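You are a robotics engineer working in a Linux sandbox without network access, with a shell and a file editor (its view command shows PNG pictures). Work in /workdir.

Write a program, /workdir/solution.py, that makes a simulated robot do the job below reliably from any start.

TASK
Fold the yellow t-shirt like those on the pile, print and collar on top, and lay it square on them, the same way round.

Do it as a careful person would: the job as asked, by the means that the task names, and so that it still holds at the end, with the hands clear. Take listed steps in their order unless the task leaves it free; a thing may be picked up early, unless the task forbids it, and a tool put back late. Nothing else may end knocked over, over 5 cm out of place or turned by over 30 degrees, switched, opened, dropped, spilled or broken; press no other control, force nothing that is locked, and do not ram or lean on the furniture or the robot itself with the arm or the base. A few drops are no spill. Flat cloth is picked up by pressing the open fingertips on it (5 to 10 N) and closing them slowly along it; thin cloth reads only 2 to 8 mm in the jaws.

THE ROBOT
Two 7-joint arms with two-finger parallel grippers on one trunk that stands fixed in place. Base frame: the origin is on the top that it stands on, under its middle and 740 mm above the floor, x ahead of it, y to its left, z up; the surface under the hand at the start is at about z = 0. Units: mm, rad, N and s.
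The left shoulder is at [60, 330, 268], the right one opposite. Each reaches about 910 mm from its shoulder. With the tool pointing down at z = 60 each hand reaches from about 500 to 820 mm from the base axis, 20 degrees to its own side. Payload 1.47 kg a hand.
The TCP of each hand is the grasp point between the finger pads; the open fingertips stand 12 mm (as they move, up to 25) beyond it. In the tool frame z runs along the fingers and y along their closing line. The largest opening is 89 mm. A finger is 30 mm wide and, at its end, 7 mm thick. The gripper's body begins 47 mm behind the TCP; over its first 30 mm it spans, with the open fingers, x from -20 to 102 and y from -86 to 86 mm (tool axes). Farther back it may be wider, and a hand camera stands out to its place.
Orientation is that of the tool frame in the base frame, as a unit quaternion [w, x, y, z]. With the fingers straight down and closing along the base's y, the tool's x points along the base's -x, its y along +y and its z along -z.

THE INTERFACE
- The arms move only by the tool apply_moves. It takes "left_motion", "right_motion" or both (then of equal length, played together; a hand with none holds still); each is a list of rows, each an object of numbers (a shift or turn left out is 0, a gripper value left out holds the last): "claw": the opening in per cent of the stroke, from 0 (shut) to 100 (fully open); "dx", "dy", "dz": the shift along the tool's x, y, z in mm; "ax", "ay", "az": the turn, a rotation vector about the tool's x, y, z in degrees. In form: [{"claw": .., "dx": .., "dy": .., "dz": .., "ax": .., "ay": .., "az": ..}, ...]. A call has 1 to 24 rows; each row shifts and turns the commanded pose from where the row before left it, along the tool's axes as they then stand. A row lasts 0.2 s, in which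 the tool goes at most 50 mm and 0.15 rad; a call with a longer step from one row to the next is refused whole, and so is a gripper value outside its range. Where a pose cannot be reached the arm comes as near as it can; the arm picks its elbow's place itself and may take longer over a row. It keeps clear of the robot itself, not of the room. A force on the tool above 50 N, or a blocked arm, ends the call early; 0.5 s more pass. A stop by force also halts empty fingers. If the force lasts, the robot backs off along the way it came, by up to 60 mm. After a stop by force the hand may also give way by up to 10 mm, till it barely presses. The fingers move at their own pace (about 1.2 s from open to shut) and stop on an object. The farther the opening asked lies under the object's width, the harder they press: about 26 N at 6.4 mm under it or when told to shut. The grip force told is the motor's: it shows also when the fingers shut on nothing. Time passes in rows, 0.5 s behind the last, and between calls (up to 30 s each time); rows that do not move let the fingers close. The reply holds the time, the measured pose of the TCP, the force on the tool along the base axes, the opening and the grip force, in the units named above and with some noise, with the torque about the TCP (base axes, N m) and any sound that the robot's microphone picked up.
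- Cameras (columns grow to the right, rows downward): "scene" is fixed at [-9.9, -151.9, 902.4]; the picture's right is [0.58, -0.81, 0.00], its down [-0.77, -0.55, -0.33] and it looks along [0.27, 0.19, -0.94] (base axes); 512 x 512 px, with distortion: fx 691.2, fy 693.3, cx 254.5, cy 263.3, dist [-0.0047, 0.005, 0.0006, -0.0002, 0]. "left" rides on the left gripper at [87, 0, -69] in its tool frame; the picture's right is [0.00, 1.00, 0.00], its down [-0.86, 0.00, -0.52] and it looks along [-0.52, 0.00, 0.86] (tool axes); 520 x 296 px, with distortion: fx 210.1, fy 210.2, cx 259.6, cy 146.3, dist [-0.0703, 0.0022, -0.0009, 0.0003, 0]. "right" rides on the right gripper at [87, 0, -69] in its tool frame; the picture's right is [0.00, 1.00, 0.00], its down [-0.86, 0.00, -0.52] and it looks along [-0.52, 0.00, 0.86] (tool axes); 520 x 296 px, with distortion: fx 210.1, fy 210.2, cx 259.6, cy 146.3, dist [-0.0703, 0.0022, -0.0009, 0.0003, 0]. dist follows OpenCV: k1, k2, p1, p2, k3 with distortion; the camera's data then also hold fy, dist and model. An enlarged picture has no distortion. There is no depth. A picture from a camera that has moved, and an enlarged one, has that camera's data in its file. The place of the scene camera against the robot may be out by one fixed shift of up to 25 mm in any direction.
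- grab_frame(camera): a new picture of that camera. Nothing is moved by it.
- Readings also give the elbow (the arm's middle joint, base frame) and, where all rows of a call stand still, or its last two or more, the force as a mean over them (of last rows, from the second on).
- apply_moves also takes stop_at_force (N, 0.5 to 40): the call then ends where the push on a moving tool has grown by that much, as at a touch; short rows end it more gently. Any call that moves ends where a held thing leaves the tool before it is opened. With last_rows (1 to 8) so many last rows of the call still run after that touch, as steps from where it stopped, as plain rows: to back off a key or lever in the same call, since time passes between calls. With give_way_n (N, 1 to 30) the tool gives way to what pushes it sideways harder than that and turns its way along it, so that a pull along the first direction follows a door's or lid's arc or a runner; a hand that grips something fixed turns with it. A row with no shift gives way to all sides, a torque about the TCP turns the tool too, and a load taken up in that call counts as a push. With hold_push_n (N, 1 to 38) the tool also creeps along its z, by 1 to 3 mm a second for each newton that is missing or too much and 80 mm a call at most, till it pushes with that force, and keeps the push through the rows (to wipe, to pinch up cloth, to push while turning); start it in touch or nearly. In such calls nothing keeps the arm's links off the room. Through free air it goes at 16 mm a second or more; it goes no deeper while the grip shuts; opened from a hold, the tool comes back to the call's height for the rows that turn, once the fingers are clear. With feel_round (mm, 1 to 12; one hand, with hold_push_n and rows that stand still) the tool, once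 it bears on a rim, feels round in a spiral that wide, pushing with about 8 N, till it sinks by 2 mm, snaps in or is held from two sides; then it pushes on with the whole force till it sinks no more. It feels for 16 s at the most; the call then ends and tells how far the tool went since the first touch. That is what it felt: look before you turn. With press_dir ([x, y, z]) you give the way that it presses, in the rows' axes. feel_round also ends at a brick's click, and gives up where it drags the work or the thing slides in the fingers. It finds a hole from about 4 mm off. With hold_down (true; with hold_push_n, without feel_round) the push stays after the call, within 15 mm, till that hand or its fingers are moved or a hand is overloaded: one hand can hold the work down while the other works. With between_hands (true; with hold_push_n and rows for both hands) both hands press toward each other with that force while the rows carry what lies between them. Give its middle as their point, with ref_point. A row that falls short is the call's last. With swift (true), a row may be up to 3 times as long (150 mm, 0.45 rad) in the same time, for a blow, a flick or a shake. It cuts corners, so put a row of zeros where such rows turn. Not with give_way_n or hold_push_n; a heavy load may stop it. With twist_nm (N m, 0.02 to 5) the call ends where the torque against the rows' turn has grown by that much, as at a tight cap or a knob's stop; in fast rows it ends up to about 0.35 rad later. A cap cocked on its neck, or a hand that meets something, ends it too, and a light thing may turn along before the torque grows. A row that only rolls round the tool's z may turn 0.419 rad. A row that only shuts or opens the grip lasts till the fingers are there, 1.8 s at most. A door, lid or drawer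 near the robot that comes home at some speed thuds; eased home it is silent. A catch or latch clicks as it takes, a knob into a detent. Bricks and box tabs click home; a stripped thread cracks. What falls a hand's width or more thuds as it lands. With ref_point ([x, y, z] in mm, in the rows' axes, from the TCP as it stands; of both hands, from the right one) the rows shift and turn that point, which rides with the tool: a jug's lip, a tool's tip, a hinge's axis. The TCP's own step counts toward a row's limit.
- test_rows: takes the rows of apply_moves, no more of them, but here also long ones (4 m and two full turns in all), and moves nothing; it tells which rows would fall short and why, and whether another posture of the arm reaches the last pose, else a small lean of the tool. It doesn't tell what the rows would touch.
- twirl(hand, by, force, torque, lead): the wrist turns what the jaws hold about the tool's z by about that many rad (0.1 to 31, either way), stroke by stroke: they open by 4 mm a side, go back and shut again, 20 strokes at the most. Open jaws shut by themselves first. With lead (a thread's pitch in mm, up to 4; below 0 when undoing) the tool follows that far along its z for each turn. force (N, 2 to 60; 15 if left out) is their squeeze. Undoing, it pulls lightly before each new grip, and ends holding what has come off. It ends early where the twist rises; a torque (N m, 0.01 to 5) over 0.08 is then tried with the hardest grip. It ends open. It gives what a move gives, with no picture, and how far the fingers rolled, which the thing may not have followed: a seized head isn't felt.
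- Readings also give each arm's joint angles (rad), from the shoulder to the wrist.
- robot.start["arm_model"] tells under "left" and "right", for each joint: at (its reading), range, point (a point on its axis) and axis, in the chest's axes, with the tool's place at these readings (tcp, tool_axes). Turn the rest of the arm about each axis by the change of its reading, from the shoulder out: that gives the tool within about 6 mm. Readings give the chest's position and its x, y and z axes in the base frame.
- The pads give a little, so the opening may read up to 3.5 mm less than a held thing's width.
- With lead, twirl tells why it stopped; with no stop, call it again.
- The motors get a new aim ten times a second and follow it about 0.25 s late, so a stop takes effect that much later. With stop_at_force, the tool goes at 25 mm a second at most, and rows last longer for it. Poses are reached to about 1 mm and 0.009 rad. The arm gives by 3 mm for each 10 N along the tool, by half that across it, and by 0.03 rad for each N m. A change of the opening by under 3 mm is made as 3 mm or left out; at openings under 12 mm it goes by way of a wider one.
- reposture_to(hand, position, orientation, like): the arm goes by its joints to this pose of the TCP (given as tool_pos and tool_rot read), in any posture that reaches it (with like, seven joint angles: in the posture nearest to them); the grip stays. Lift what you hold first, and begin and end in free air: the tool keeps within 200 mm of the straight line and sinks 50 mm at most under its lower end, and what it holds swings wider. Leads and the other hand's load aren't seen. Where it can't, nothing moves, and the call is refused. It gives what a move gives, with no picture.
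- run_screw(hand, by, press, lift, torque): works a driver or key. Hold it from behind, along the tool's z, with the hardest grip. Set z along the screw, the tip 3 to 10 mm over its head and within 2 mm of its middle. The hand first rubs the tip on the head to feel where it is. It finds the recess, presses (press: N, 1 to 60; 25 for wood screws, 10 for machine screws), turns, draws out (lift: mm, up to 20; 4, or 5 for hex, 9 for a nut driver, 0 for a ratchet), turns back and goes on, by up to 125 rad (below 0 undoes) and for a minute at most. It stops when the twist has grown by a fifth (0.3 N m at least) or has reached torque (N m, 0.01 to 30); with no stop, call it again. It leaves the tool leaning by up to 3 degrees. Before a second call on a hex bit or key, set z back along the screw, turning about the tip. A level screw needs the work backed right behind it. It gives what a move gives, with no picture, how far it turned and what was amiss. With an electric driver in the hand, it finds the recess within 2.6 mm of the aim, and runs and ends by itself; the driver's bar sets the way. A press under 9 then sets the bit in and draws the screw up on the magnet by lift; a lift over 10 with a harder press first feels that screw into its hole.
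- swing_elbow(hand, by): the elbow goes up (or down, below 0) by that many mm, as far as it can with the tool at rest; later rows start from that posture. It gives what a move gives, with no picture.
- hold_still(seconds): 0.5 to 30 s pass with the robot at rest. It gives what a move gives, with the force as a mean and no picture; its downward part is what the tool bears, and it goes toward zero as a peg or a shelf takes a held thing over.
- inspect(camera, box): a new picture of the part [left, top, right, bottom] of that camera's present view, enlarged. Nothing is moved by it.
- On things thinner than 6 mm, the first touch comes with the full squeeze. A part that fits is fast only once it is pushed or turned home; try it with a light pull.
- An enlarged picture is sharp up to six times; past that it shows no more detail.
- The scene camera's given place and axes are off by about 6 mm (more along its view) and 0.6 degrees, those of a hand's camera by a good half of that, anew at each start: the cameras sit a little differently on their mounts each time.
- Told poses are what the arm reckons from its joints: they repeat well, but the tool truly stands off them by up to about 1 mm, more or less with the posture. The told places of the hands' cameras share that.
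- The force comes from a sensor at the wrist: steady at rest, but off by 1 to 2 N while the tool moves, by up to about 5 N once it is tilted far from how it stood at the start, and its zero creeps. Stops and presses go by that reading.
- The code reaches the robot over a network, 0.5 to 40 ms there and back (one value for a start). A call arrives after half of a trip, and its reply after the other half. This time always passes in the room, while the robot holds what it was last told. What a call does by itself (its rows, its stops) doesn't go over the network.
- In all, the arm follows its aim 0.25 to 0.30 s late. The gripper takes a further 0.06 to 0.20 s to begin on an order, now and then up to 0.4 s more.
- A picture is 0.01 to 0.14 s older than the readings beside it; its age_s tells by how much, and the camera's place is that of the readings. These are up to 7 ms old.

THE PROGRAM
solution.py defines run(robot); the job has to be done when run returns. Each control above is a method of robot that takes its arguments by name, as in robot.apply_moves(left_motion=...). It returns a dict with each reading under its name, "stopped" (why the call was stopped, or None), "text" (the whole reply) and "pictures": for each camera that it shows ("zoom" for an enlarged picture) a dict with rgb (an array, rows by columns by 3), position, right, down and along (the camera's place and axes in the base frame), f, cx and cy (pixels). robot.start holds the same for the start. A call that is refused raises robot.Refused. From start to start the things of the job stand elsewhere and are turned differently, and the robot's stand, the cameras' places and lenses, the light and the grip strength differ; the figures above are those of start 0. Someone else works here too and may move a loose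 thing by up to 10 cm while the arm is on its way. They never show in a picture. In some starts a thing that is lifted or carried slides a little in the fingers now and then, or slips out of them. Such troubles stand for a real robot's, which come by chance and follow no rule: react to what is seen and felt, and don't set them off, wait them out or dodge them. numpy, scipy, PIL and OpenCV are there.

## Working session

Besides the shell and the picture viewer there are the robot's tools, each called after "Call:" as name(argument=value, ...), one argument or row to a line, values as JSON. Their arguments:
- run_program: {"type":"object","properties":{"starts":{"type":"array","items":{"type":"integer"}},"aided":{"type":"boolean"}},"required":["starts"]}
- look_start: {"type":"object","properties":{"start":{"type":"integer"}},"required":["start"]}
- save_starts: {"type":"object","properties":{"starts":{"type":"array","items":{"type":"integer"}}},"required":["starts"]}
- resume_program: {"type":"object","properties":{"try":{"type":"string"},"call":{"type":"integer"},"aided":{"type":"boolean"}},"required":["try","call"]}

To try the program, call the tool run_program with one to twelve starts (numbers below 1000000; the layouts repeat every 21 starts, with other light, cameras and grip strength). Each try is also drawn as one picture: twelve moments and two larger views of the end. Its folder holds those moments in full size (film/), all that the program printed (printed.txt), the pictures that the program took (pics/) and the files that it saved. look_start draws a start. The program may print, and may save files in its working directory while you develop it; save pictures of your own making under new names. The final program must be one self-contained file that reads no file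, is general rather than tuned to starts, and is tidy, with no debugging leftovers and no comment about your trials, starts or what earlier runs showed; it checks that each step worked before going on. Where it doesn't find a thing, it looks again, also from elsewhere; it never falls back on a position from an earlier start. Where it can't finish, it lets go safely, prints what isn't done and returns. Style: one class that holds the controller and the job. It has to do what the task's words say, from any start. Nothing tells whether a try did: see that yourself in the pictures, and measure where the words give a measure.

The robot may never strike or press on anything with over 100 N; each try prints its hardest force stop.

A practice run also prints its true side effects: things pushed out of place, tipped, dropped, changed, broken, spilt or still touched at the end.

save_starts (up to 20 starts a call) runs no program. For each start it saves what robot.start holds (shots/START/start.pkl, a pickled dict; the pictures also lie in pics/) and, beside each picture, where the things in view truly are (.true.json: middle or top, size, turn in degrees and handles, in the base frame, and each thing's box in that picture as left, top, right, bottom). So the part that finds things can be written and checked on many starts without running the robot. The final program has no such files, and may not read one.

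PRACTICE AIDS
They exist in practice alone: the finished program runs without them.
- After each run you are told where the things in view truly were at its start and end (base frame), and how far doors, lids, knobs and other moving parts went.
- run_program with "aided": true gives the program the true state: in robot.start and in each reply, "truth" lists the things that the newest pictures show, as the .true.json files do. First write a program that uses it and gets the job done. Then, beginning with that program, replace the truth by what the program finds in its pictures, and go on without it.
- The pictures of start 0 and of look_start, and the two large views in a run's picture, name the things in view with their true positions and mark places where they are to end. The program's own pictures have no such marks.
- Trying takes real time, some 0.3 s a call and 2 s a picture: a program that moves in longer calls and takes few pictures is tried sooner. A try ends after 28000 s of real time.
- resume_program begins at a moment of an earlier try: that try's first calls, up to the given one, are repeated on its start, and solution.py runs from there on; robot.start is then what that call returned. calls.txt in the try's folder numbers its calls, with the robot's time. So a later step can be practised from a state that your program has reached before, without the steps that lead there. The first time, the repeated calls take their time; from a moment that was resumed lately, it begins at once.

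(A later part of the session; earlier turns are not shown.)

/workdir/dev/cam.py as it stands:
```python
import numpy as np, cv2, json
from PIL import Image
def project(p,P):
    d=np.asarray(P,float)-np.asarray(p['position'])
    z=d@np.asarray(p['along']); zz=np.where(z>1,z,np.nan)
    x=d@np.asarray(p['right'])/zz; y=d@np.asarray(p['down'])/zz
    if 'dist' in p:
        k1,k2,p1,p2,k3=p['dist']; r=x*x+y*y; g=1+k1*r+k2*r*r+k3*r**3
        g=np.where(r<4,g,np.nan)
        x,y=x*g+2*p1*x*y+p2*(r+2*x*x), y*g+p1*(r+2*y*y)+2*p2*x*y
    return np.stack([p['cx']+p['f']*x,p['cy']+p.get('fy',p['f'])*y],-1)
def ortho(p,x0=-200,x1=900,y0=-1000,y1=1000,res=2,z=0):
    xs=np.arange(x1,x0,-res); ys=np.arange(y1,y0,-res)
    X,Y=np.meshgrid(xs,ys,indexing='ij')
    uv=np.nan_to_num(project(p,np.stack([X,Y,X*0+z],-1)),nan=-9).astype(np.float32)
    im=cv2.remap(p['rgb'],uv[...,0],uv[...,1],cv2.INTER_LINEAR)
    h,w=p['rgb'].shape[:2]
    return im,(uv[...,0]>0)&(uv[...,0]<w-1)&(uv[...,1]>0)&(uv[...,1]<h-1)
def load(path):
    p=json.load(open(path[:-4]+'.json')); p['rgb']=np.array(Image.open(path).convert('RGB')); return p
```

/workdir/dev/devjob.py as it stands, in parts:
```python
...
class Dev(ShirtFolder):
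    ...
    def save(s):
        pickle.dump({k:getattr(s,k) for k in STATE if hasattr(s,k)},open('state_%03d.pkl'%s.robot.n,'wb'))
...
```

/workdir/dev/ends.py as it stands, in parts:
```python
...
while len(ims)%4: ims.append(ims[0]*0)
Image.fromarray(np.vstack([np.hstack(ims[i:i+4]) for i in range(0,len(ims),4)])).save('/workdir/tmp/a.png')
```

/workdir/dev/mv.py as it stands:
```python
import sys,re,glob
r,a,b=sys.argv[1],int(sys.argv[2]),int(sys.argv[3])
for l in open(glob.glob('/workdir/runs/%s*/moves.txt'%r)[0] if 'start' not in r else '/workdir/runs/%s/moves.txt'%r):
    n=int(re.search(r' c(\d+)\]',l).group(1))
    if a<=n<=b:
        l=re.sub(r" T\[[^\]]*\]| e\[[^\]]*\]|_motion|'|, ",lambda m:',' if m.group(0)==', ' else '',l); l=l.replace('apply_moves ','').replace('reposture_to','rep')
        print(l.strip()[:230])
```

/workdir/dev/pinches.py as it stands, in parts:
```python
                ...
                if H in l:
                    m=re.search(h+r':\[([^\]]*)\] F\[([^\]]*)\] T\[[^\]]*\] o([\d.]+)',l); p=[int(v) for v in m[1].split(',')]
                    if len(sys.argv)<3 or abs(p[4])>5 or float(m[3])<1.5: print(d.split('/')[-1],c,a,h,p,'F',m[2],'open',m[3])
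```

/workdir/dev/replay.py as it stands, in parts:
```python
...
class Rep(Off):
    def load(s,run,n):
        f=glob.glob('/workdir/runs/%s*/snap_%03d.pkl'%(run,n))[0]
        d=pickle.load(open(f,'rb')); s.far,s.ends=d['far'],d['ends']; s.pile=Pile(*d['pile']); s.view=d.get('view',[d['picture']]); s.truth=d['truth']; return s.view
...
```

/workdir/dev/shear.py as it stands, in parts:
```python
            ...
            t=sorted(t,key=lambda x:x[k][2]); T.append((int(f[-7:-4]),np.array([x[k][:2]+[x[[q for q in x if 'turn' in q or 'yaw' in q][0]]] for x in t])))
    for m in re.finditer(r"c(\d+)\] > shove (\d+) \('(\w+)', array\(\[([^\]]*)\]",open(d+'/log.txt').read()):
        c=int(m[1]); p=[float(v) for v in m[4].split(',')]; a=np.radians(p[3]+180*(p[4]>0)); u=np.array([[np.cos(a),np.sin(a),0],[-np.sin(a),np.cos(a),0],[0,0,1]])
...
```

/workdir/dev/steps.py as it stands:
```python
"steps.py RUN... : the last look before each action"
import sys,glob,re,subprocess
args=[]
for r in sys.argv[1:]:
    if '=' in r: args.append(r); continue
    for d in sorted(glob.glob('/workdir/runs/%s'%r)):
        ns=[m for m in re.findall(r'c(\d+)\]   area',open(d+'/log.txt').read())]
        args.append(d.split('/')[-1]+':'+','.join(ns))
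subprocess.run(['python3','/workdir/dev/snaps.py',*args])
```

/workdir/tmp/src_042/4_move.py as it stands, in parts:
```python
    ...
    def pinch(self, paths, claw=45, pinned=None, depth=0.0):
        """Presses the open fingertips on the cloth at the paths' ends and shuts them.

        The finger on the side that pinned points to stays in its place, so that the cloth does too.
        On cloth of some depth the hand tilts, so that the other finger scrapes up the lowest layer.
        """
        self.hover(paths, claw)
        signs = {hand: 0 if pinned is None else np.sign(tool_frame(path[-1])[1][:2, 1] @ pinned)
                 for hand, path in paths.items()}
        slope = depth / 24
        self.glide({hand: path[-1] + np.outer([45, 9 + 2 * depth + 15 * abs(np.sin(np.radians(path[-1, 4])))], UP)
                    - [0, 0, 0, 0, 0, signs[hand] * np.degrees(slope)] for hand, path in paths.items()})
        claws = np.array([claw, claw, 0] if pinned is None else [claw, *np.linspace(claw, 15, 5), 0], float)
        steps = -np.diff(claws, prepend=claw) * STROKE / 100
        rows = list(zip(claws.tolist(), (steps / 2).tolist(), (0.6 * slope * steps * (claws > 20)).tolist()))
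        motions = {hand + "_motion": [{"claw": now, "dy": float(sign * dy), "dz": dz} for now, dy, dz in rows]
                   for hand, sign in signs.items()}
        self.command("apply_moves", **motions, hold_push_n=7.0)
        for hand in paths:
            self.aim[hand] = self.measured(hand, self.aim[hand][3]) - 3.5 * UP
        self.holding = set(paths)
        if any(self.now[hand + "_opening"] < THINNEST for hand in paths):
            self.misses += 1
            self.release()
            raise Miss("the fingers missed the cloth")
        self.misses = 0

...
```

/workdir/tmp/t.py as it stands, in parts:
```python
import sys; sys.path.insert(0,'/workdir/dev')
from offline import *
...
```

```bash
cd /workdir; grep -l "would meet" runs/*/moves.txt | head -20; grep -h "would meet" runs/0{39,4}*/moves.txt | sed 's/ F\[[^]]*\] T\[[^]]*\]//g' | cut -c1-400 | head; python3 dev/mv.py 042_start15 168 180; cat > tmp/h.py <<'E'
import sys,glob,pickle,re; sys.path.insert(0,'/workdir/dev')
from cam import *
ims=[]
for d in sorted(glob.glob('/workdir/runs/042_start*')):
    mv=open(d+'/moves.txt').read().split('\n')
    for m in re.finditer(r'c(\d+)\] > halve',open(d+'/log.txt').read()):
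        c=int(m[1]); S=pickle.load(open(d+'/snap_%03d.pkl'%c,'rb'))
        i=[k for k,l in enumerate(mv) if 'hold_push' in l and int(re.search(r' c(\d+)\]',l)[1])>c][0]
        P=[[np.array(eval(x),float) for x in re.findall(r'[lr]:(\[[^\]]*\])',mv[k])] for k in (i-1,i)]; o=re.findall(r' o([\d.]+) ',mv[i])
        x,y=(P[0][0][:2]+P[0][1][:2])/2; res=.6; box=[int(x)-120,int(x)+120,int(y)-60,int(y)+60]
        im=ortho(S['picture'],*box,res,10)[0].copy()[:400,:200]; px=lambda q:(int((box[3]-q[1])/res),int((box[1]-q[0])/res))
        for p,q,oo in zip(*P,o):
            a=np.radians(p[3]); u=np.array([np.cos(a),np.sin(a)]); v=np.array([-u[1],u[0]])
            for s in (-1,1): cv2.line(im,px(p[:2]+s*16*v-15*u),px(p[:2]+s*16*v+15*u),(255,0,0),1)
            cv2.putText(im,'%s p%d z%d'%(oo,p[4],q[2]),(2,px(p)[1]+(-30 if p[0]>x else 42)),0,.45,(255,255,255),1)
        cv2.putText(im,d[-7:],(2,200),0,.45,(255,255,255),1); ims.append(im)
while len(ims)%8: ims.append(ims[0]*0)
Image.fromarray(np.vstack([np.hstack(ims[i:i+8]) for i in range(0,len(ims),8)])).save('/workdir/tmp/a.png')
E
python3 tmp/h.py
```

```text
runs/042_start1/moves.txt
runs/042_start19/moves.txt
[720s t=81 c52] apply_moves {'left_motion': 5} l:[188, -208, 124, -101, 7, 0] o0.0 q3=0.1 e[107, 163, 510] r:[400, -440, 261, 0, 0, 0] o88.7 q3=-0.0 e[-7, -312, 557]  ['left hand out of reach, approached as far as the arm can: row 5 (row 5: the arm would meet the other arm; short by 17.0 mm and 0.0 rad)']
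[724s t=84 c54] apply_moves {'left_motion': 5} l:[189, -207, 94, -101, 7, 0] o88.7 q3=0.1 e[110, 155, 504] r:[400, -440, 261, 0, 0, 0] o88.7 q3=-0.0 e[-7, -312, 557]  ['left hand out of reach, approached as far as the arm can: row 2 (row 2: the arm would meet the other arm; short by 18.0 mm and 0.0 rad)']
[1424s t=217 c112] apply_moves {'left_motion': 6, 'right_motion': 6} l:[160, -270, 19, 0, 12, 12] o31.2 q3=0.3 e[152, 79, 399] r:[416, -275, 20, 0, 0, 12] o31.5 q3=-0.3 e[118, -324, 560]  ["left hand out of reach, approached as far as the arm can: row 2 (row 2: the arm would meet the robot's body; short by 5.0 mm and 0.0 rad)"]
[2682s t=348 c168] hold_still {seconds: 1.5} l:[172,243,456,0,0,0] F[-0.7,-0.6,-0.1] o2.5 q3=-0.0 r:[405,243,454,0,-12,24] F[0.7,0.2,0.0] o3.2 q3=0.0
[2715s t=354 c169] {left: 22,right: 22} l:[174,-195,21,0,0,0] F[-0.7,-0.1,-0.1] o2.5 q3=0.5 r:[404,-196,21,0,0,12] F[0.2,-0.1,-0.2] o3.2 q3=-0.3
[2728s t=356 c170] {left: 3,right: 3} l:[174,-195,21,0,0,0] F[-0.7,0.0,0.0] o31.2 q3=0.5 r:[403,-197,20,0,0,12] F[0.4,0.0,-0.2] o31.2 q3=-0.3
[2734s t=358 c171] {left: 4,right: 4} l:[173,-234,120,0,0,-12] F[-0.4,0.0,0.7] o31.2 q3=0.6 r:[403,-237,121,0,0,0] F[-0.2,0.0,-0.3] o31.2 q3=-0.3
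[2736s t=359 c174] {right: 2} l:[173,-235,120,0,0,-12] F[-0.2,-0.2,0.8] o31.2 q3=0.6 r:[404,-236,201,0,0,0] F[-0.1,0.3,-0.5] o31.2 q3=-0.2
[2738s t=360 c178] {right: 1} l:[173,-235,120,0,0,-12] F[-0.4,-0.1,0.8] o31.2 q3=0.6 r:[404,-236,201,0,0,0] F[-0.1,0.2,-0.4] o31.2 q3=-0.2
```

View /workdir/tmp/a.png

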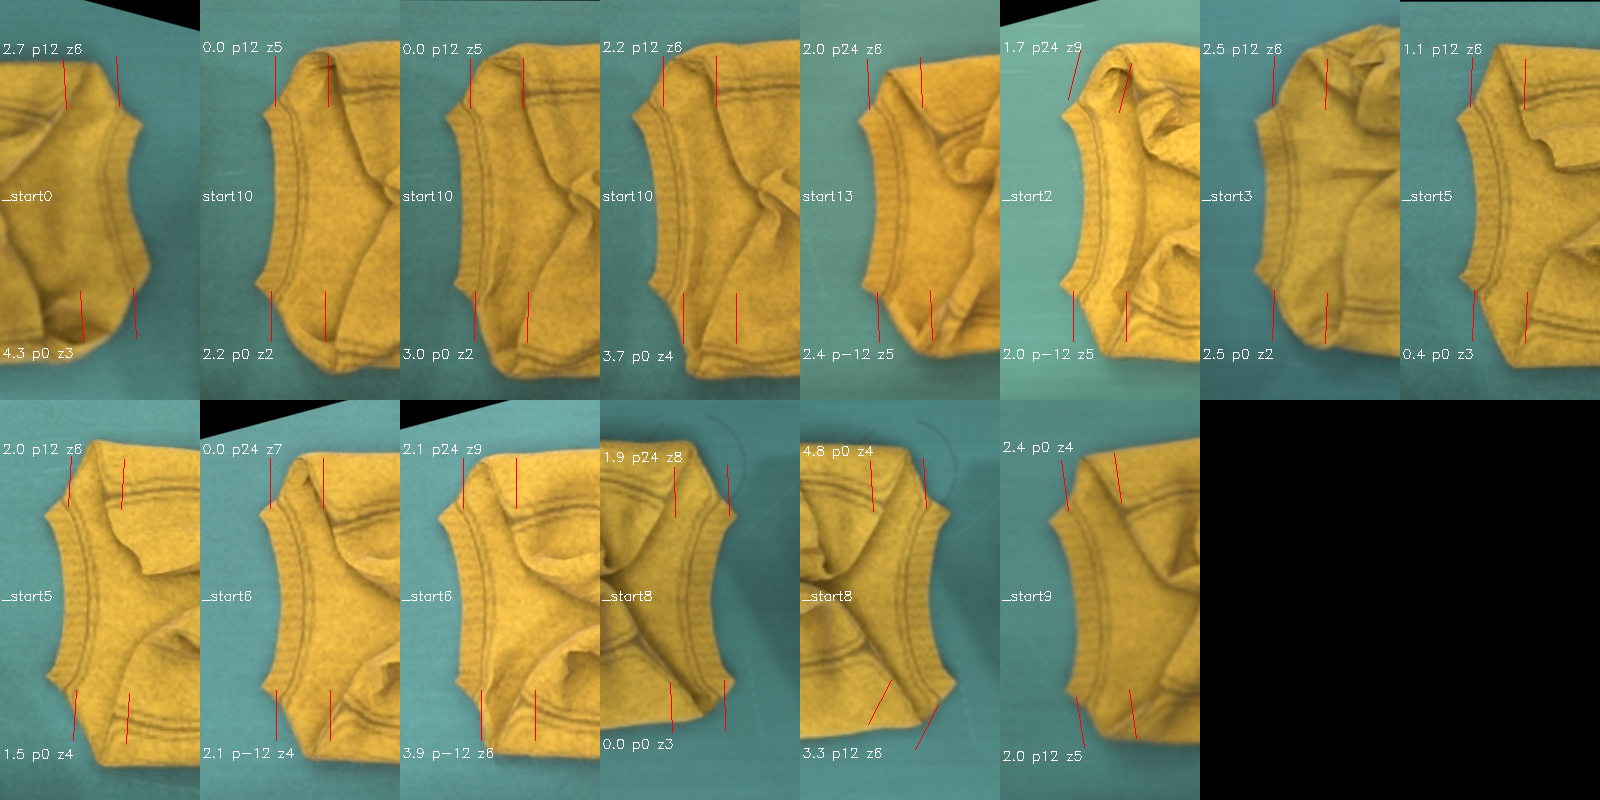

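```bash
cd /workdir; python3 dev/steps.py 042_start15 042_start19 res=3 box=40,580,-480,400
```

```text
(no output)
```

View /workdir/tmp/a.png

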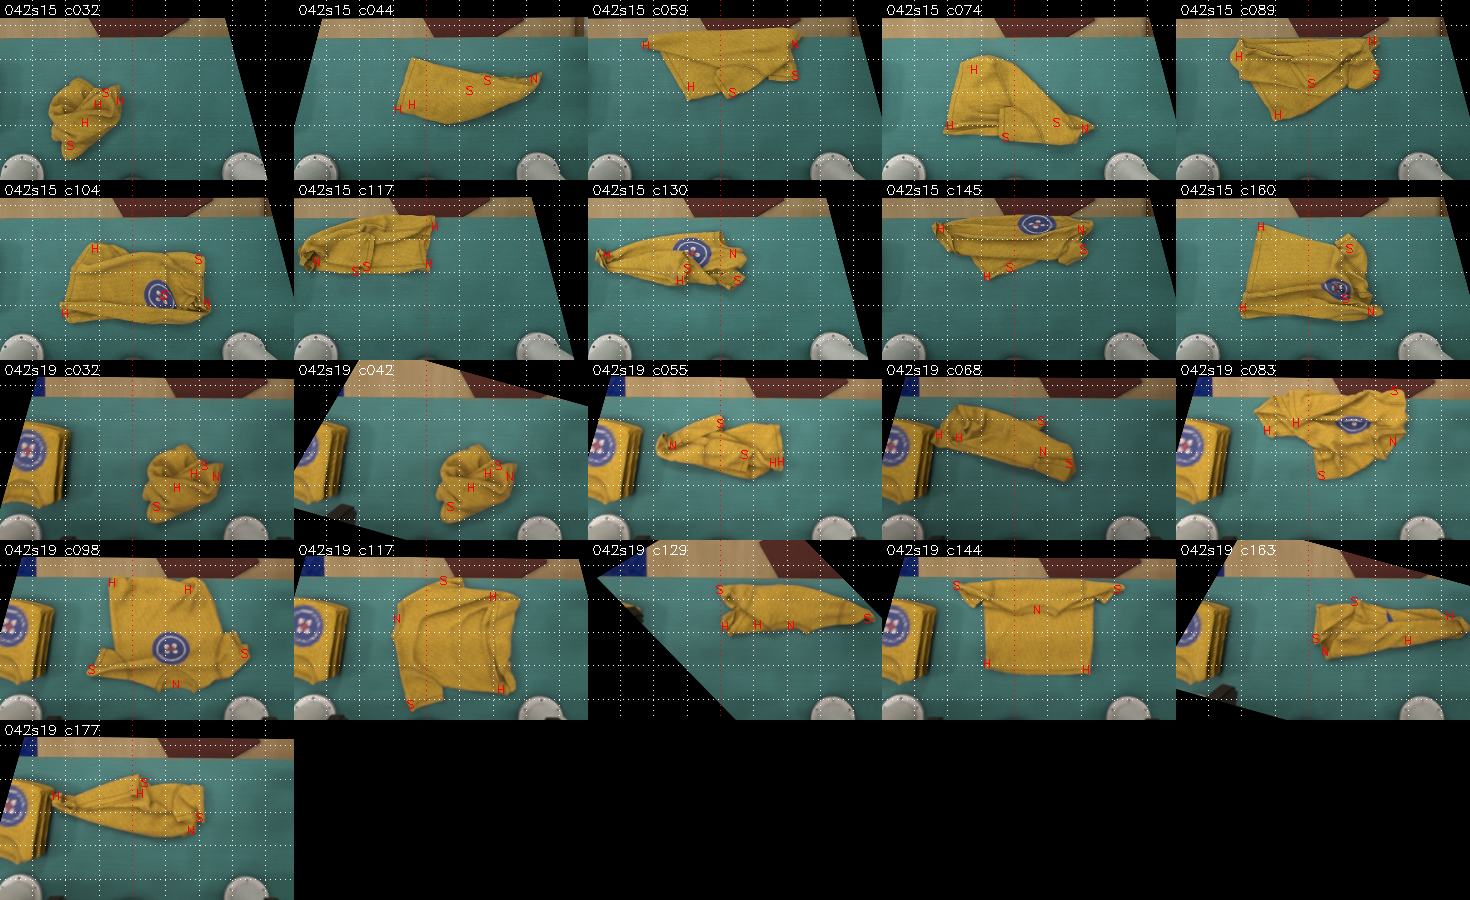

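```bash
cd /workdir; python3 dev/snaps.py 042_start3:74,90,110,125,142,158,174 042_start5:83,98,117,132,151,167,183 042_start9:77,96,112,128,140 042_start2:103,119,135 res=2.6 box=80,620,-400,300
```

```text
(no output)
```

View /workdir/tmp/a.png

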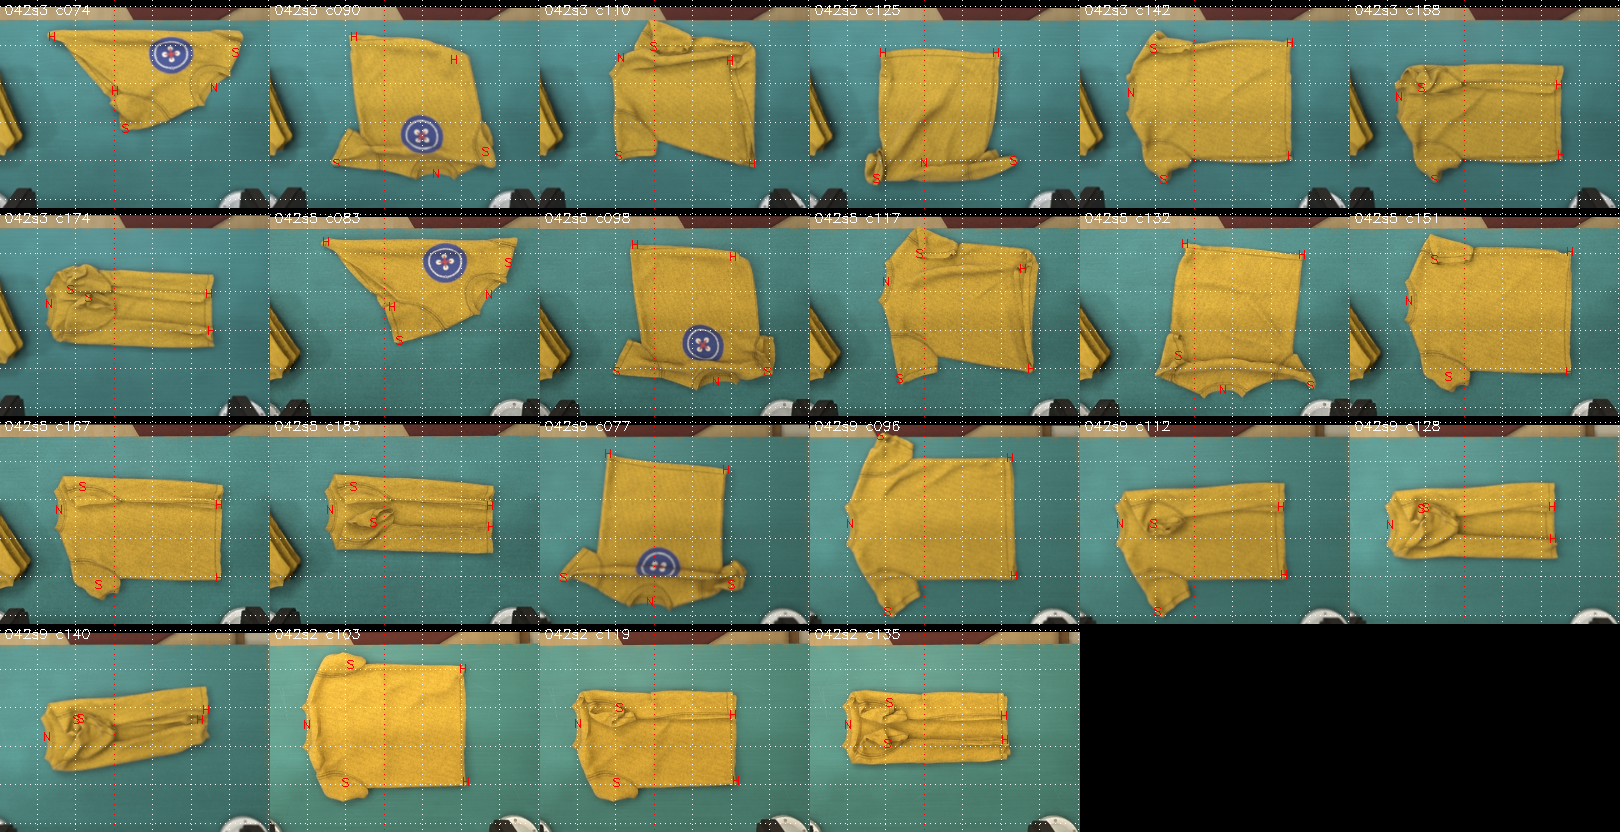

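```bash
cd /workdir; python3 dev/mv.py 042_start1 1 26 | cut -c1-200 | sed 's/ F\[[^]]*\]//g'; python3 - <<'E'
import pickle,glob,cv2,numpy as np
from PIL import Image
ims=[]
for f in sorted(glob.glob('/workdir/runs/042_start1/snap_*.pkl'))[:6]:
    d=pickle.load(open(f,'rb')); print(f[-7:],np.round(d['view'][0]['position']))
    ims.append(np.vstack([cv2.resize(v['rgb'],(400,228)) for v in d['view']]))
while len(ims)<8: ims.append(ims[0]*0)
Image.fromarray(np.vstack([np.hstack(ims[:4]),np.hstack(ims[4:])])).save('/workdir/tmp/a.png')
E
```

```text
[5s t=4 c2] rep {hand: left} l:[450,220,461,0,-20,0] o88.7 q3=0.0 r:[495,32,281,-180,0,0] o88.7 q3=0.2
[9s t=8 c3] rep {hand: right} l:[450,220,460,0,-20,0] o88.7 q3=0.0 r:[450,-220,460,0,-20,0] o88.7 q3=0.0
[12s t=10 c4] {left: 1,right: 1} l:[450,220,460,0,-20,0] o0.0 q3=0.0 r:[450,-220,460,0,-20,0] o0.0 q3=0.0
[18s t=13 c7] rep {hand: left} l:[401,439,261,0,0,0] o0.0 q3=-0.0 r:[450,-220,460,0,-20,0] o0.0 q3=0.0
[21s t=15 c8] rep {hand: right} l:[400,439,261,0,0,0] o0.0 q3=-0.0 r:[99,-75,360,0,-12,0] o0.0 q3=0.1
[23s t=17 c9] {right: 1} l:[400,439,260,0,0,0] o0.0 q3=-0.0 r:[99,-75,360,0,-12,0] o88.7 q3=0.1
[28s t=19 c12] rep {hand: right} l:[400,440,261,0,0,0] o0.0 q3=-0.0 r:[144,-29,348,-60,-24,0] o88.7 q3=0.1
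[36s t=25 c15] rep {hand: right} l:[401,439,261,0,0,0] o0.0 q3=-0.0 r:[200,-86,349,150,-24,0] o88.7 q3=0.0
[40s t=27 c18] rep {hand: right} l:[400,439,260,0,0,0] o0.0 q3=-0.0 r:[184,-86,145,135,-30,0] o88.7 q3=0.0
[48s t=32 c21] rep {hand: right} l:[400,439,260,0,0,0] o0.0 q3=-0.0 r:[302,-121,272,0,-42,0] o88.7 q3=0.0
[52s t=33 c24] rep {hand: right} l:[401,440,261,0,0,0] o0.0 q3=-0.0 r:[99,-75,360,0,-12,0] o88.7 q3=0.1
011.pkl [164. -76. 470.]
014.pkl [164. -65. 470.]
017.pkl [164. -66. 470.]
020.pkl [164. -67. 270.]
023.pkl [ 304. -121.  400.]
026.pkl [162. -78. 470.]
```

View /workdir/tmp/a.png

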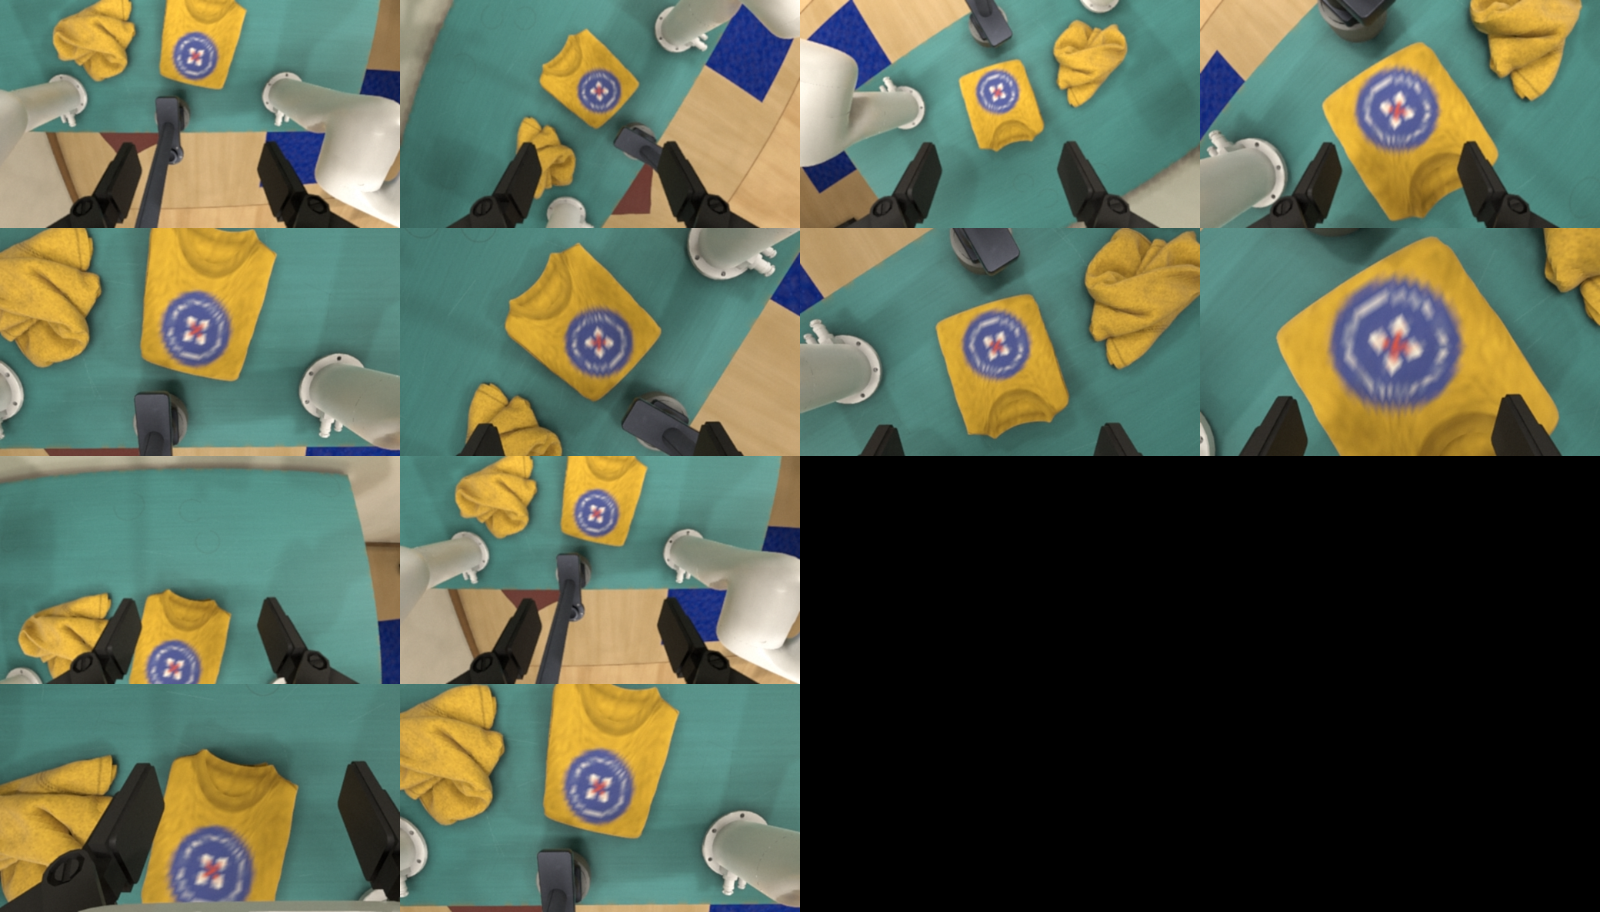

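```bash
cd /workdir; wc -l src/*.py; cat src/1_head.py src/2_init.py
```

```text
  178 src/1_head.py
   17 src/2_init.py
  239 src/3_plan.py
  204 src/4_move.py
  293 src/5_see.py
  604 src/6_job.py
 1535 total
"""Spreads a crumpled t-shirt, folds it with two hands and lays it on the pile.

Lengths are in mm and angles in degrees, but for joint angles (rad). A pose is
[x, y, z, yaw, pitch, roll] of the shut fingertips; at zero angles the fingers
point down and the hand's camera is on the far side.
"""
from collections import namedtuple
from contextlib import suppress
from heapq import heappop, heappush
from itertools import product

import cv2
import numpy as np
from scipy import ndimage
from scipy.spatial.transform import Rotation

HANDS = ("left", "right")
SIDE = {"left": 1, "right": -1}
OTHER = {"left": "right", "right": "left"}

# The arms. The left one counts joints 1, 3, 5 and 7 the other way round.
SHOULDER = {hand: np.array([60.0, 330.0 * SIDE[hand], 268.0]) for hand in HANDS}
SENSE = {"left": np.array([-1, 1, -1, 1, -1, 1, -1]), "right": np.ones(7)}
LINKS = np.array([[0, 0, 0], [0, 0, 0], [52.5, 0, 293], [-77.5, 0, 342.5],
                  [0, 0, 0], [-76, 0, 0], [0, 0, 247]])
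FLANGE = np.diag([-1.0, -1.0, 1.0])
JOINT_LOW = np.array([-2.5, -1.7, -2.5, 0.9, -2.0, 0.35, -2.8])
JOINT_HIGH = np.array([2.5, 1.8, 2.5, 2.9, 2.0, 2.5, 2.8])
JOINT_MIDDLE = (JOINT_LOW + JOINT_HIGH) / 2
FINGER, STROKE = 25.0, 89.0
UP = np.eye(6)[2]

# Balls that cover an arm: link, centre in that link's axes, radius.
BALLS = np.array([
    [2, 0, 0, 0, 78], [2, 0, 0, 110, 60], [2, 10, 0, 205, 58], [3, 0, 0, 0, 62],
    [3, -60, 0, 85, 55], [3, -77, 0, 170, 48], [3, -77, 0, 255, 50], [5, 0, 0, 0, 55],
    [6, 0, 0, 0, 50], [6, 0, 0, 65, 46], [6, 0, 20, 130, 42], [6, 0, -20, 130, 42],
    [6, 0, 42, 188, 24], [6, 0, -42, 188, 24], [6, -50, 0, 140, 24], [6, -85, 0, 175, 26]])
RADII = BALLS[:, 4].astype(np.float32)
WRIST = 7

# Upright things on the table (x, y, radius, height) and how far the arms may swing.
COLUMNS = np.array([[60, 330, 64, 200], [60, -330, 64, 200], [5, 0, 52, 260], [-25, 0, 22, 900]])
REAR_LIMIT, FRONT_LIMIT, SIDE_ROOM, TABLE_DEPTH = -150.0, 665.0, 250.0, 730.0

# The tool orientations among which a path is chosen.
YAWS = np.arange(-180, 181, 15.0)
PITCHES = np.arange(-60, 61, 12.0)
ROLLS = np.arange(-36, 37, 12.0)

# Strains: what is sought in placing things, what a plan may have, and where a move is given up.
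EASY, BEARABLE, TOO_MUCH = 0.45, 0.8, 1.3

# Sights from which a hand's camera is calibrated: its way aside from the print, its height, yaw and pitch.
SIGHTS = ((0, 470, -75, -24), (0, 470, 75, -24), (0, 270, 0, -30), (150, 400, 0, -42), (-150, 540, 0, -12))
EYE = np.array([87.0, 0.0, -69.0 - FINGER])

# The grid on which pictures are laid flat.
CELL = 2.0
ORIGIN = np.array([0.0, -960.0])
GRID = (360, 1060)

# The shirt: its length, the width of its body, and the cloth that a fold's bend takes up.
SHIRT_LENGTH, SHIRT_WIDTH = 425.0, 318.0
SIDE_BEND, MIDDLE_BEND = 18.0, 30.0

# How often the job is begun anew before it is given up, and the moves to spread the shirt each time.
ROUNDS, SPREAD_MOVES = 4, 18

# The pile is pushed by whole steps. Ways to lean against it: camera behind or not, lean, cost.
PUSH_STEP = 20.0
LEANS = ((1, 24, 0.0), (0, 24, 0.1), (1, 15, 0.15), (0, 34, 0.2), (0, 46, 0.3), (0, 15, 0.3), (1, 7, 0.6))

# Jaws that read less than this hold no cloth.
THINNEST = 1.2

# Where along the folded strip its edges are measured.
ROWS = np.arange(30.0, 390.0, 10.0)

# A point of a route: the fingertips' place, the heading of the closing line and
# the horizontal direction of the fingers, each with its weight. A firm closing
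# line (1 or more) is also kept level.
Way = namedtuple("Way", "tip jaws firm lean bias", defaults=(0.0, 0.0, (0.0, 0.0), 1.0))
Plan = namedtuple("Plan", "cost strain paths")
Pile = namedtuple("Pile", "centre collar length width top mark", defaults=((0.0, 0.0),))
Cloth = namedtuple("Cloth", "points outline printed")
Lie = namedtuple("Lie", "origin axis")
Packet = namedtuple("Packet", "lie picks length")
Push = namedtuple("Push", "hand pose step cost works")


class Mishap(Exception):
    """A step did not work out."""


class Miss(Mishap):
    """The fingers shut beside the cloth, which lies much as before."""


def unit(angle):
    return np.array([np.cos(np.radians(angle)), np.sin(np.radians(angle))])


def heading(vector):
    vector = np.asarray(vector)
    return np.degrees(np.arctan2(vector[..., 1], vector[..., 0]))


def wrap(angle, span=360.0):
    return (angle + span / 2) % span - span / 2


def length(vector):
    return np.sqrt(np.sum(np.square(vector), axis=-1))


def direction(vector):
    return vector / (length(vector)[..., None] + 1e-9)


def across(vector):
    return np.array([-vector[1], vector[0]])


def above(point, z):
    return np.array([point[0], point[1], z], float)


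def excess(amount):
    return np.square(np.maximum(amount, 0))


def spin(axis, angle):
    """Rotation matrices about one coordinate axis; angle in rad."""
    first, second = (axis + 1) % 3, (axis + 2) % 3
    matrix = np.zeros(np.shape(angle) + (3, 3))
    matrix[..., axis, axis] = 1
    matrix[..., first, first] = matrix[..., second, second] = np.cos(angle)
    matrix[..., second, first] = np.sin(angle)
    matrix[..., first, second] = -matrix[..., second, first]
    return matrix


def tool_frame(pose):
    """The TCP and the tool's axes of a pose."""
    yaw, pitch, roll = np.moveaxis(np.radians(pose[..., 3:]), -1, 0)
    axes = spin(2, yaw) @ spin(1, pitch) @ spin(0, roll + np.pi)
    return pose[..., :3] - FINGER * axes[..., 2], axes


def local(lie, points):
    """Points as seen from the middle of the hem: toward the collar, and to the left of that."""
    return (points - lie.origin) @ np.array([lie.axis, across(lie.axis)]).T


def placed(lie, along, aside):
    return lie.origin + along * lie.axis + aside * across(lie.axis)


def pile_lie(pile):
    return Lie(pile.centre, unit(pile.collar))


def pile_corners(pile, margin=0.0):
    return np.array([placed(pile_lie(pile), a * (pile.length / 2 + margin), b * (pile.width / 2 + margin))
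                     for a, b in ((1, 1), (1, -1), (-1, -1), (-1, 1))])


def laden(pile):
    """The pile with one more shirt on it."""
    return pile._replace(top=pile.top + 33)


def pile_distance(pile, points):
    """How far points lie outside the pile's outline."""
    return length(np.maximum(abs(local(pile_lie(pile), points)) - [pile.length / 2, pile.width / 2], 0))


class ShirtFolder:
    """The controller of both arms, and the job."""

    def __init__(self, robot):
        self.robot = robot
        self.now = robot.hold_still(seconds=0.5)
        self.aim = {hand: self.measured(hand) for hand in HANDS}
        self.cells = ORIGIN + CELL * np.moveaxis(np.indices(GRID), 0, -1)
        self.far, self.ends = 600.0, (-400.0, 600.0)
        self.mounts = {}
        self.pile = None
        self.home = None
        self.spot = np.array([330.0, 0.0])
        self.holding = set()
        self.misses = 0
        self.stacked = False
```

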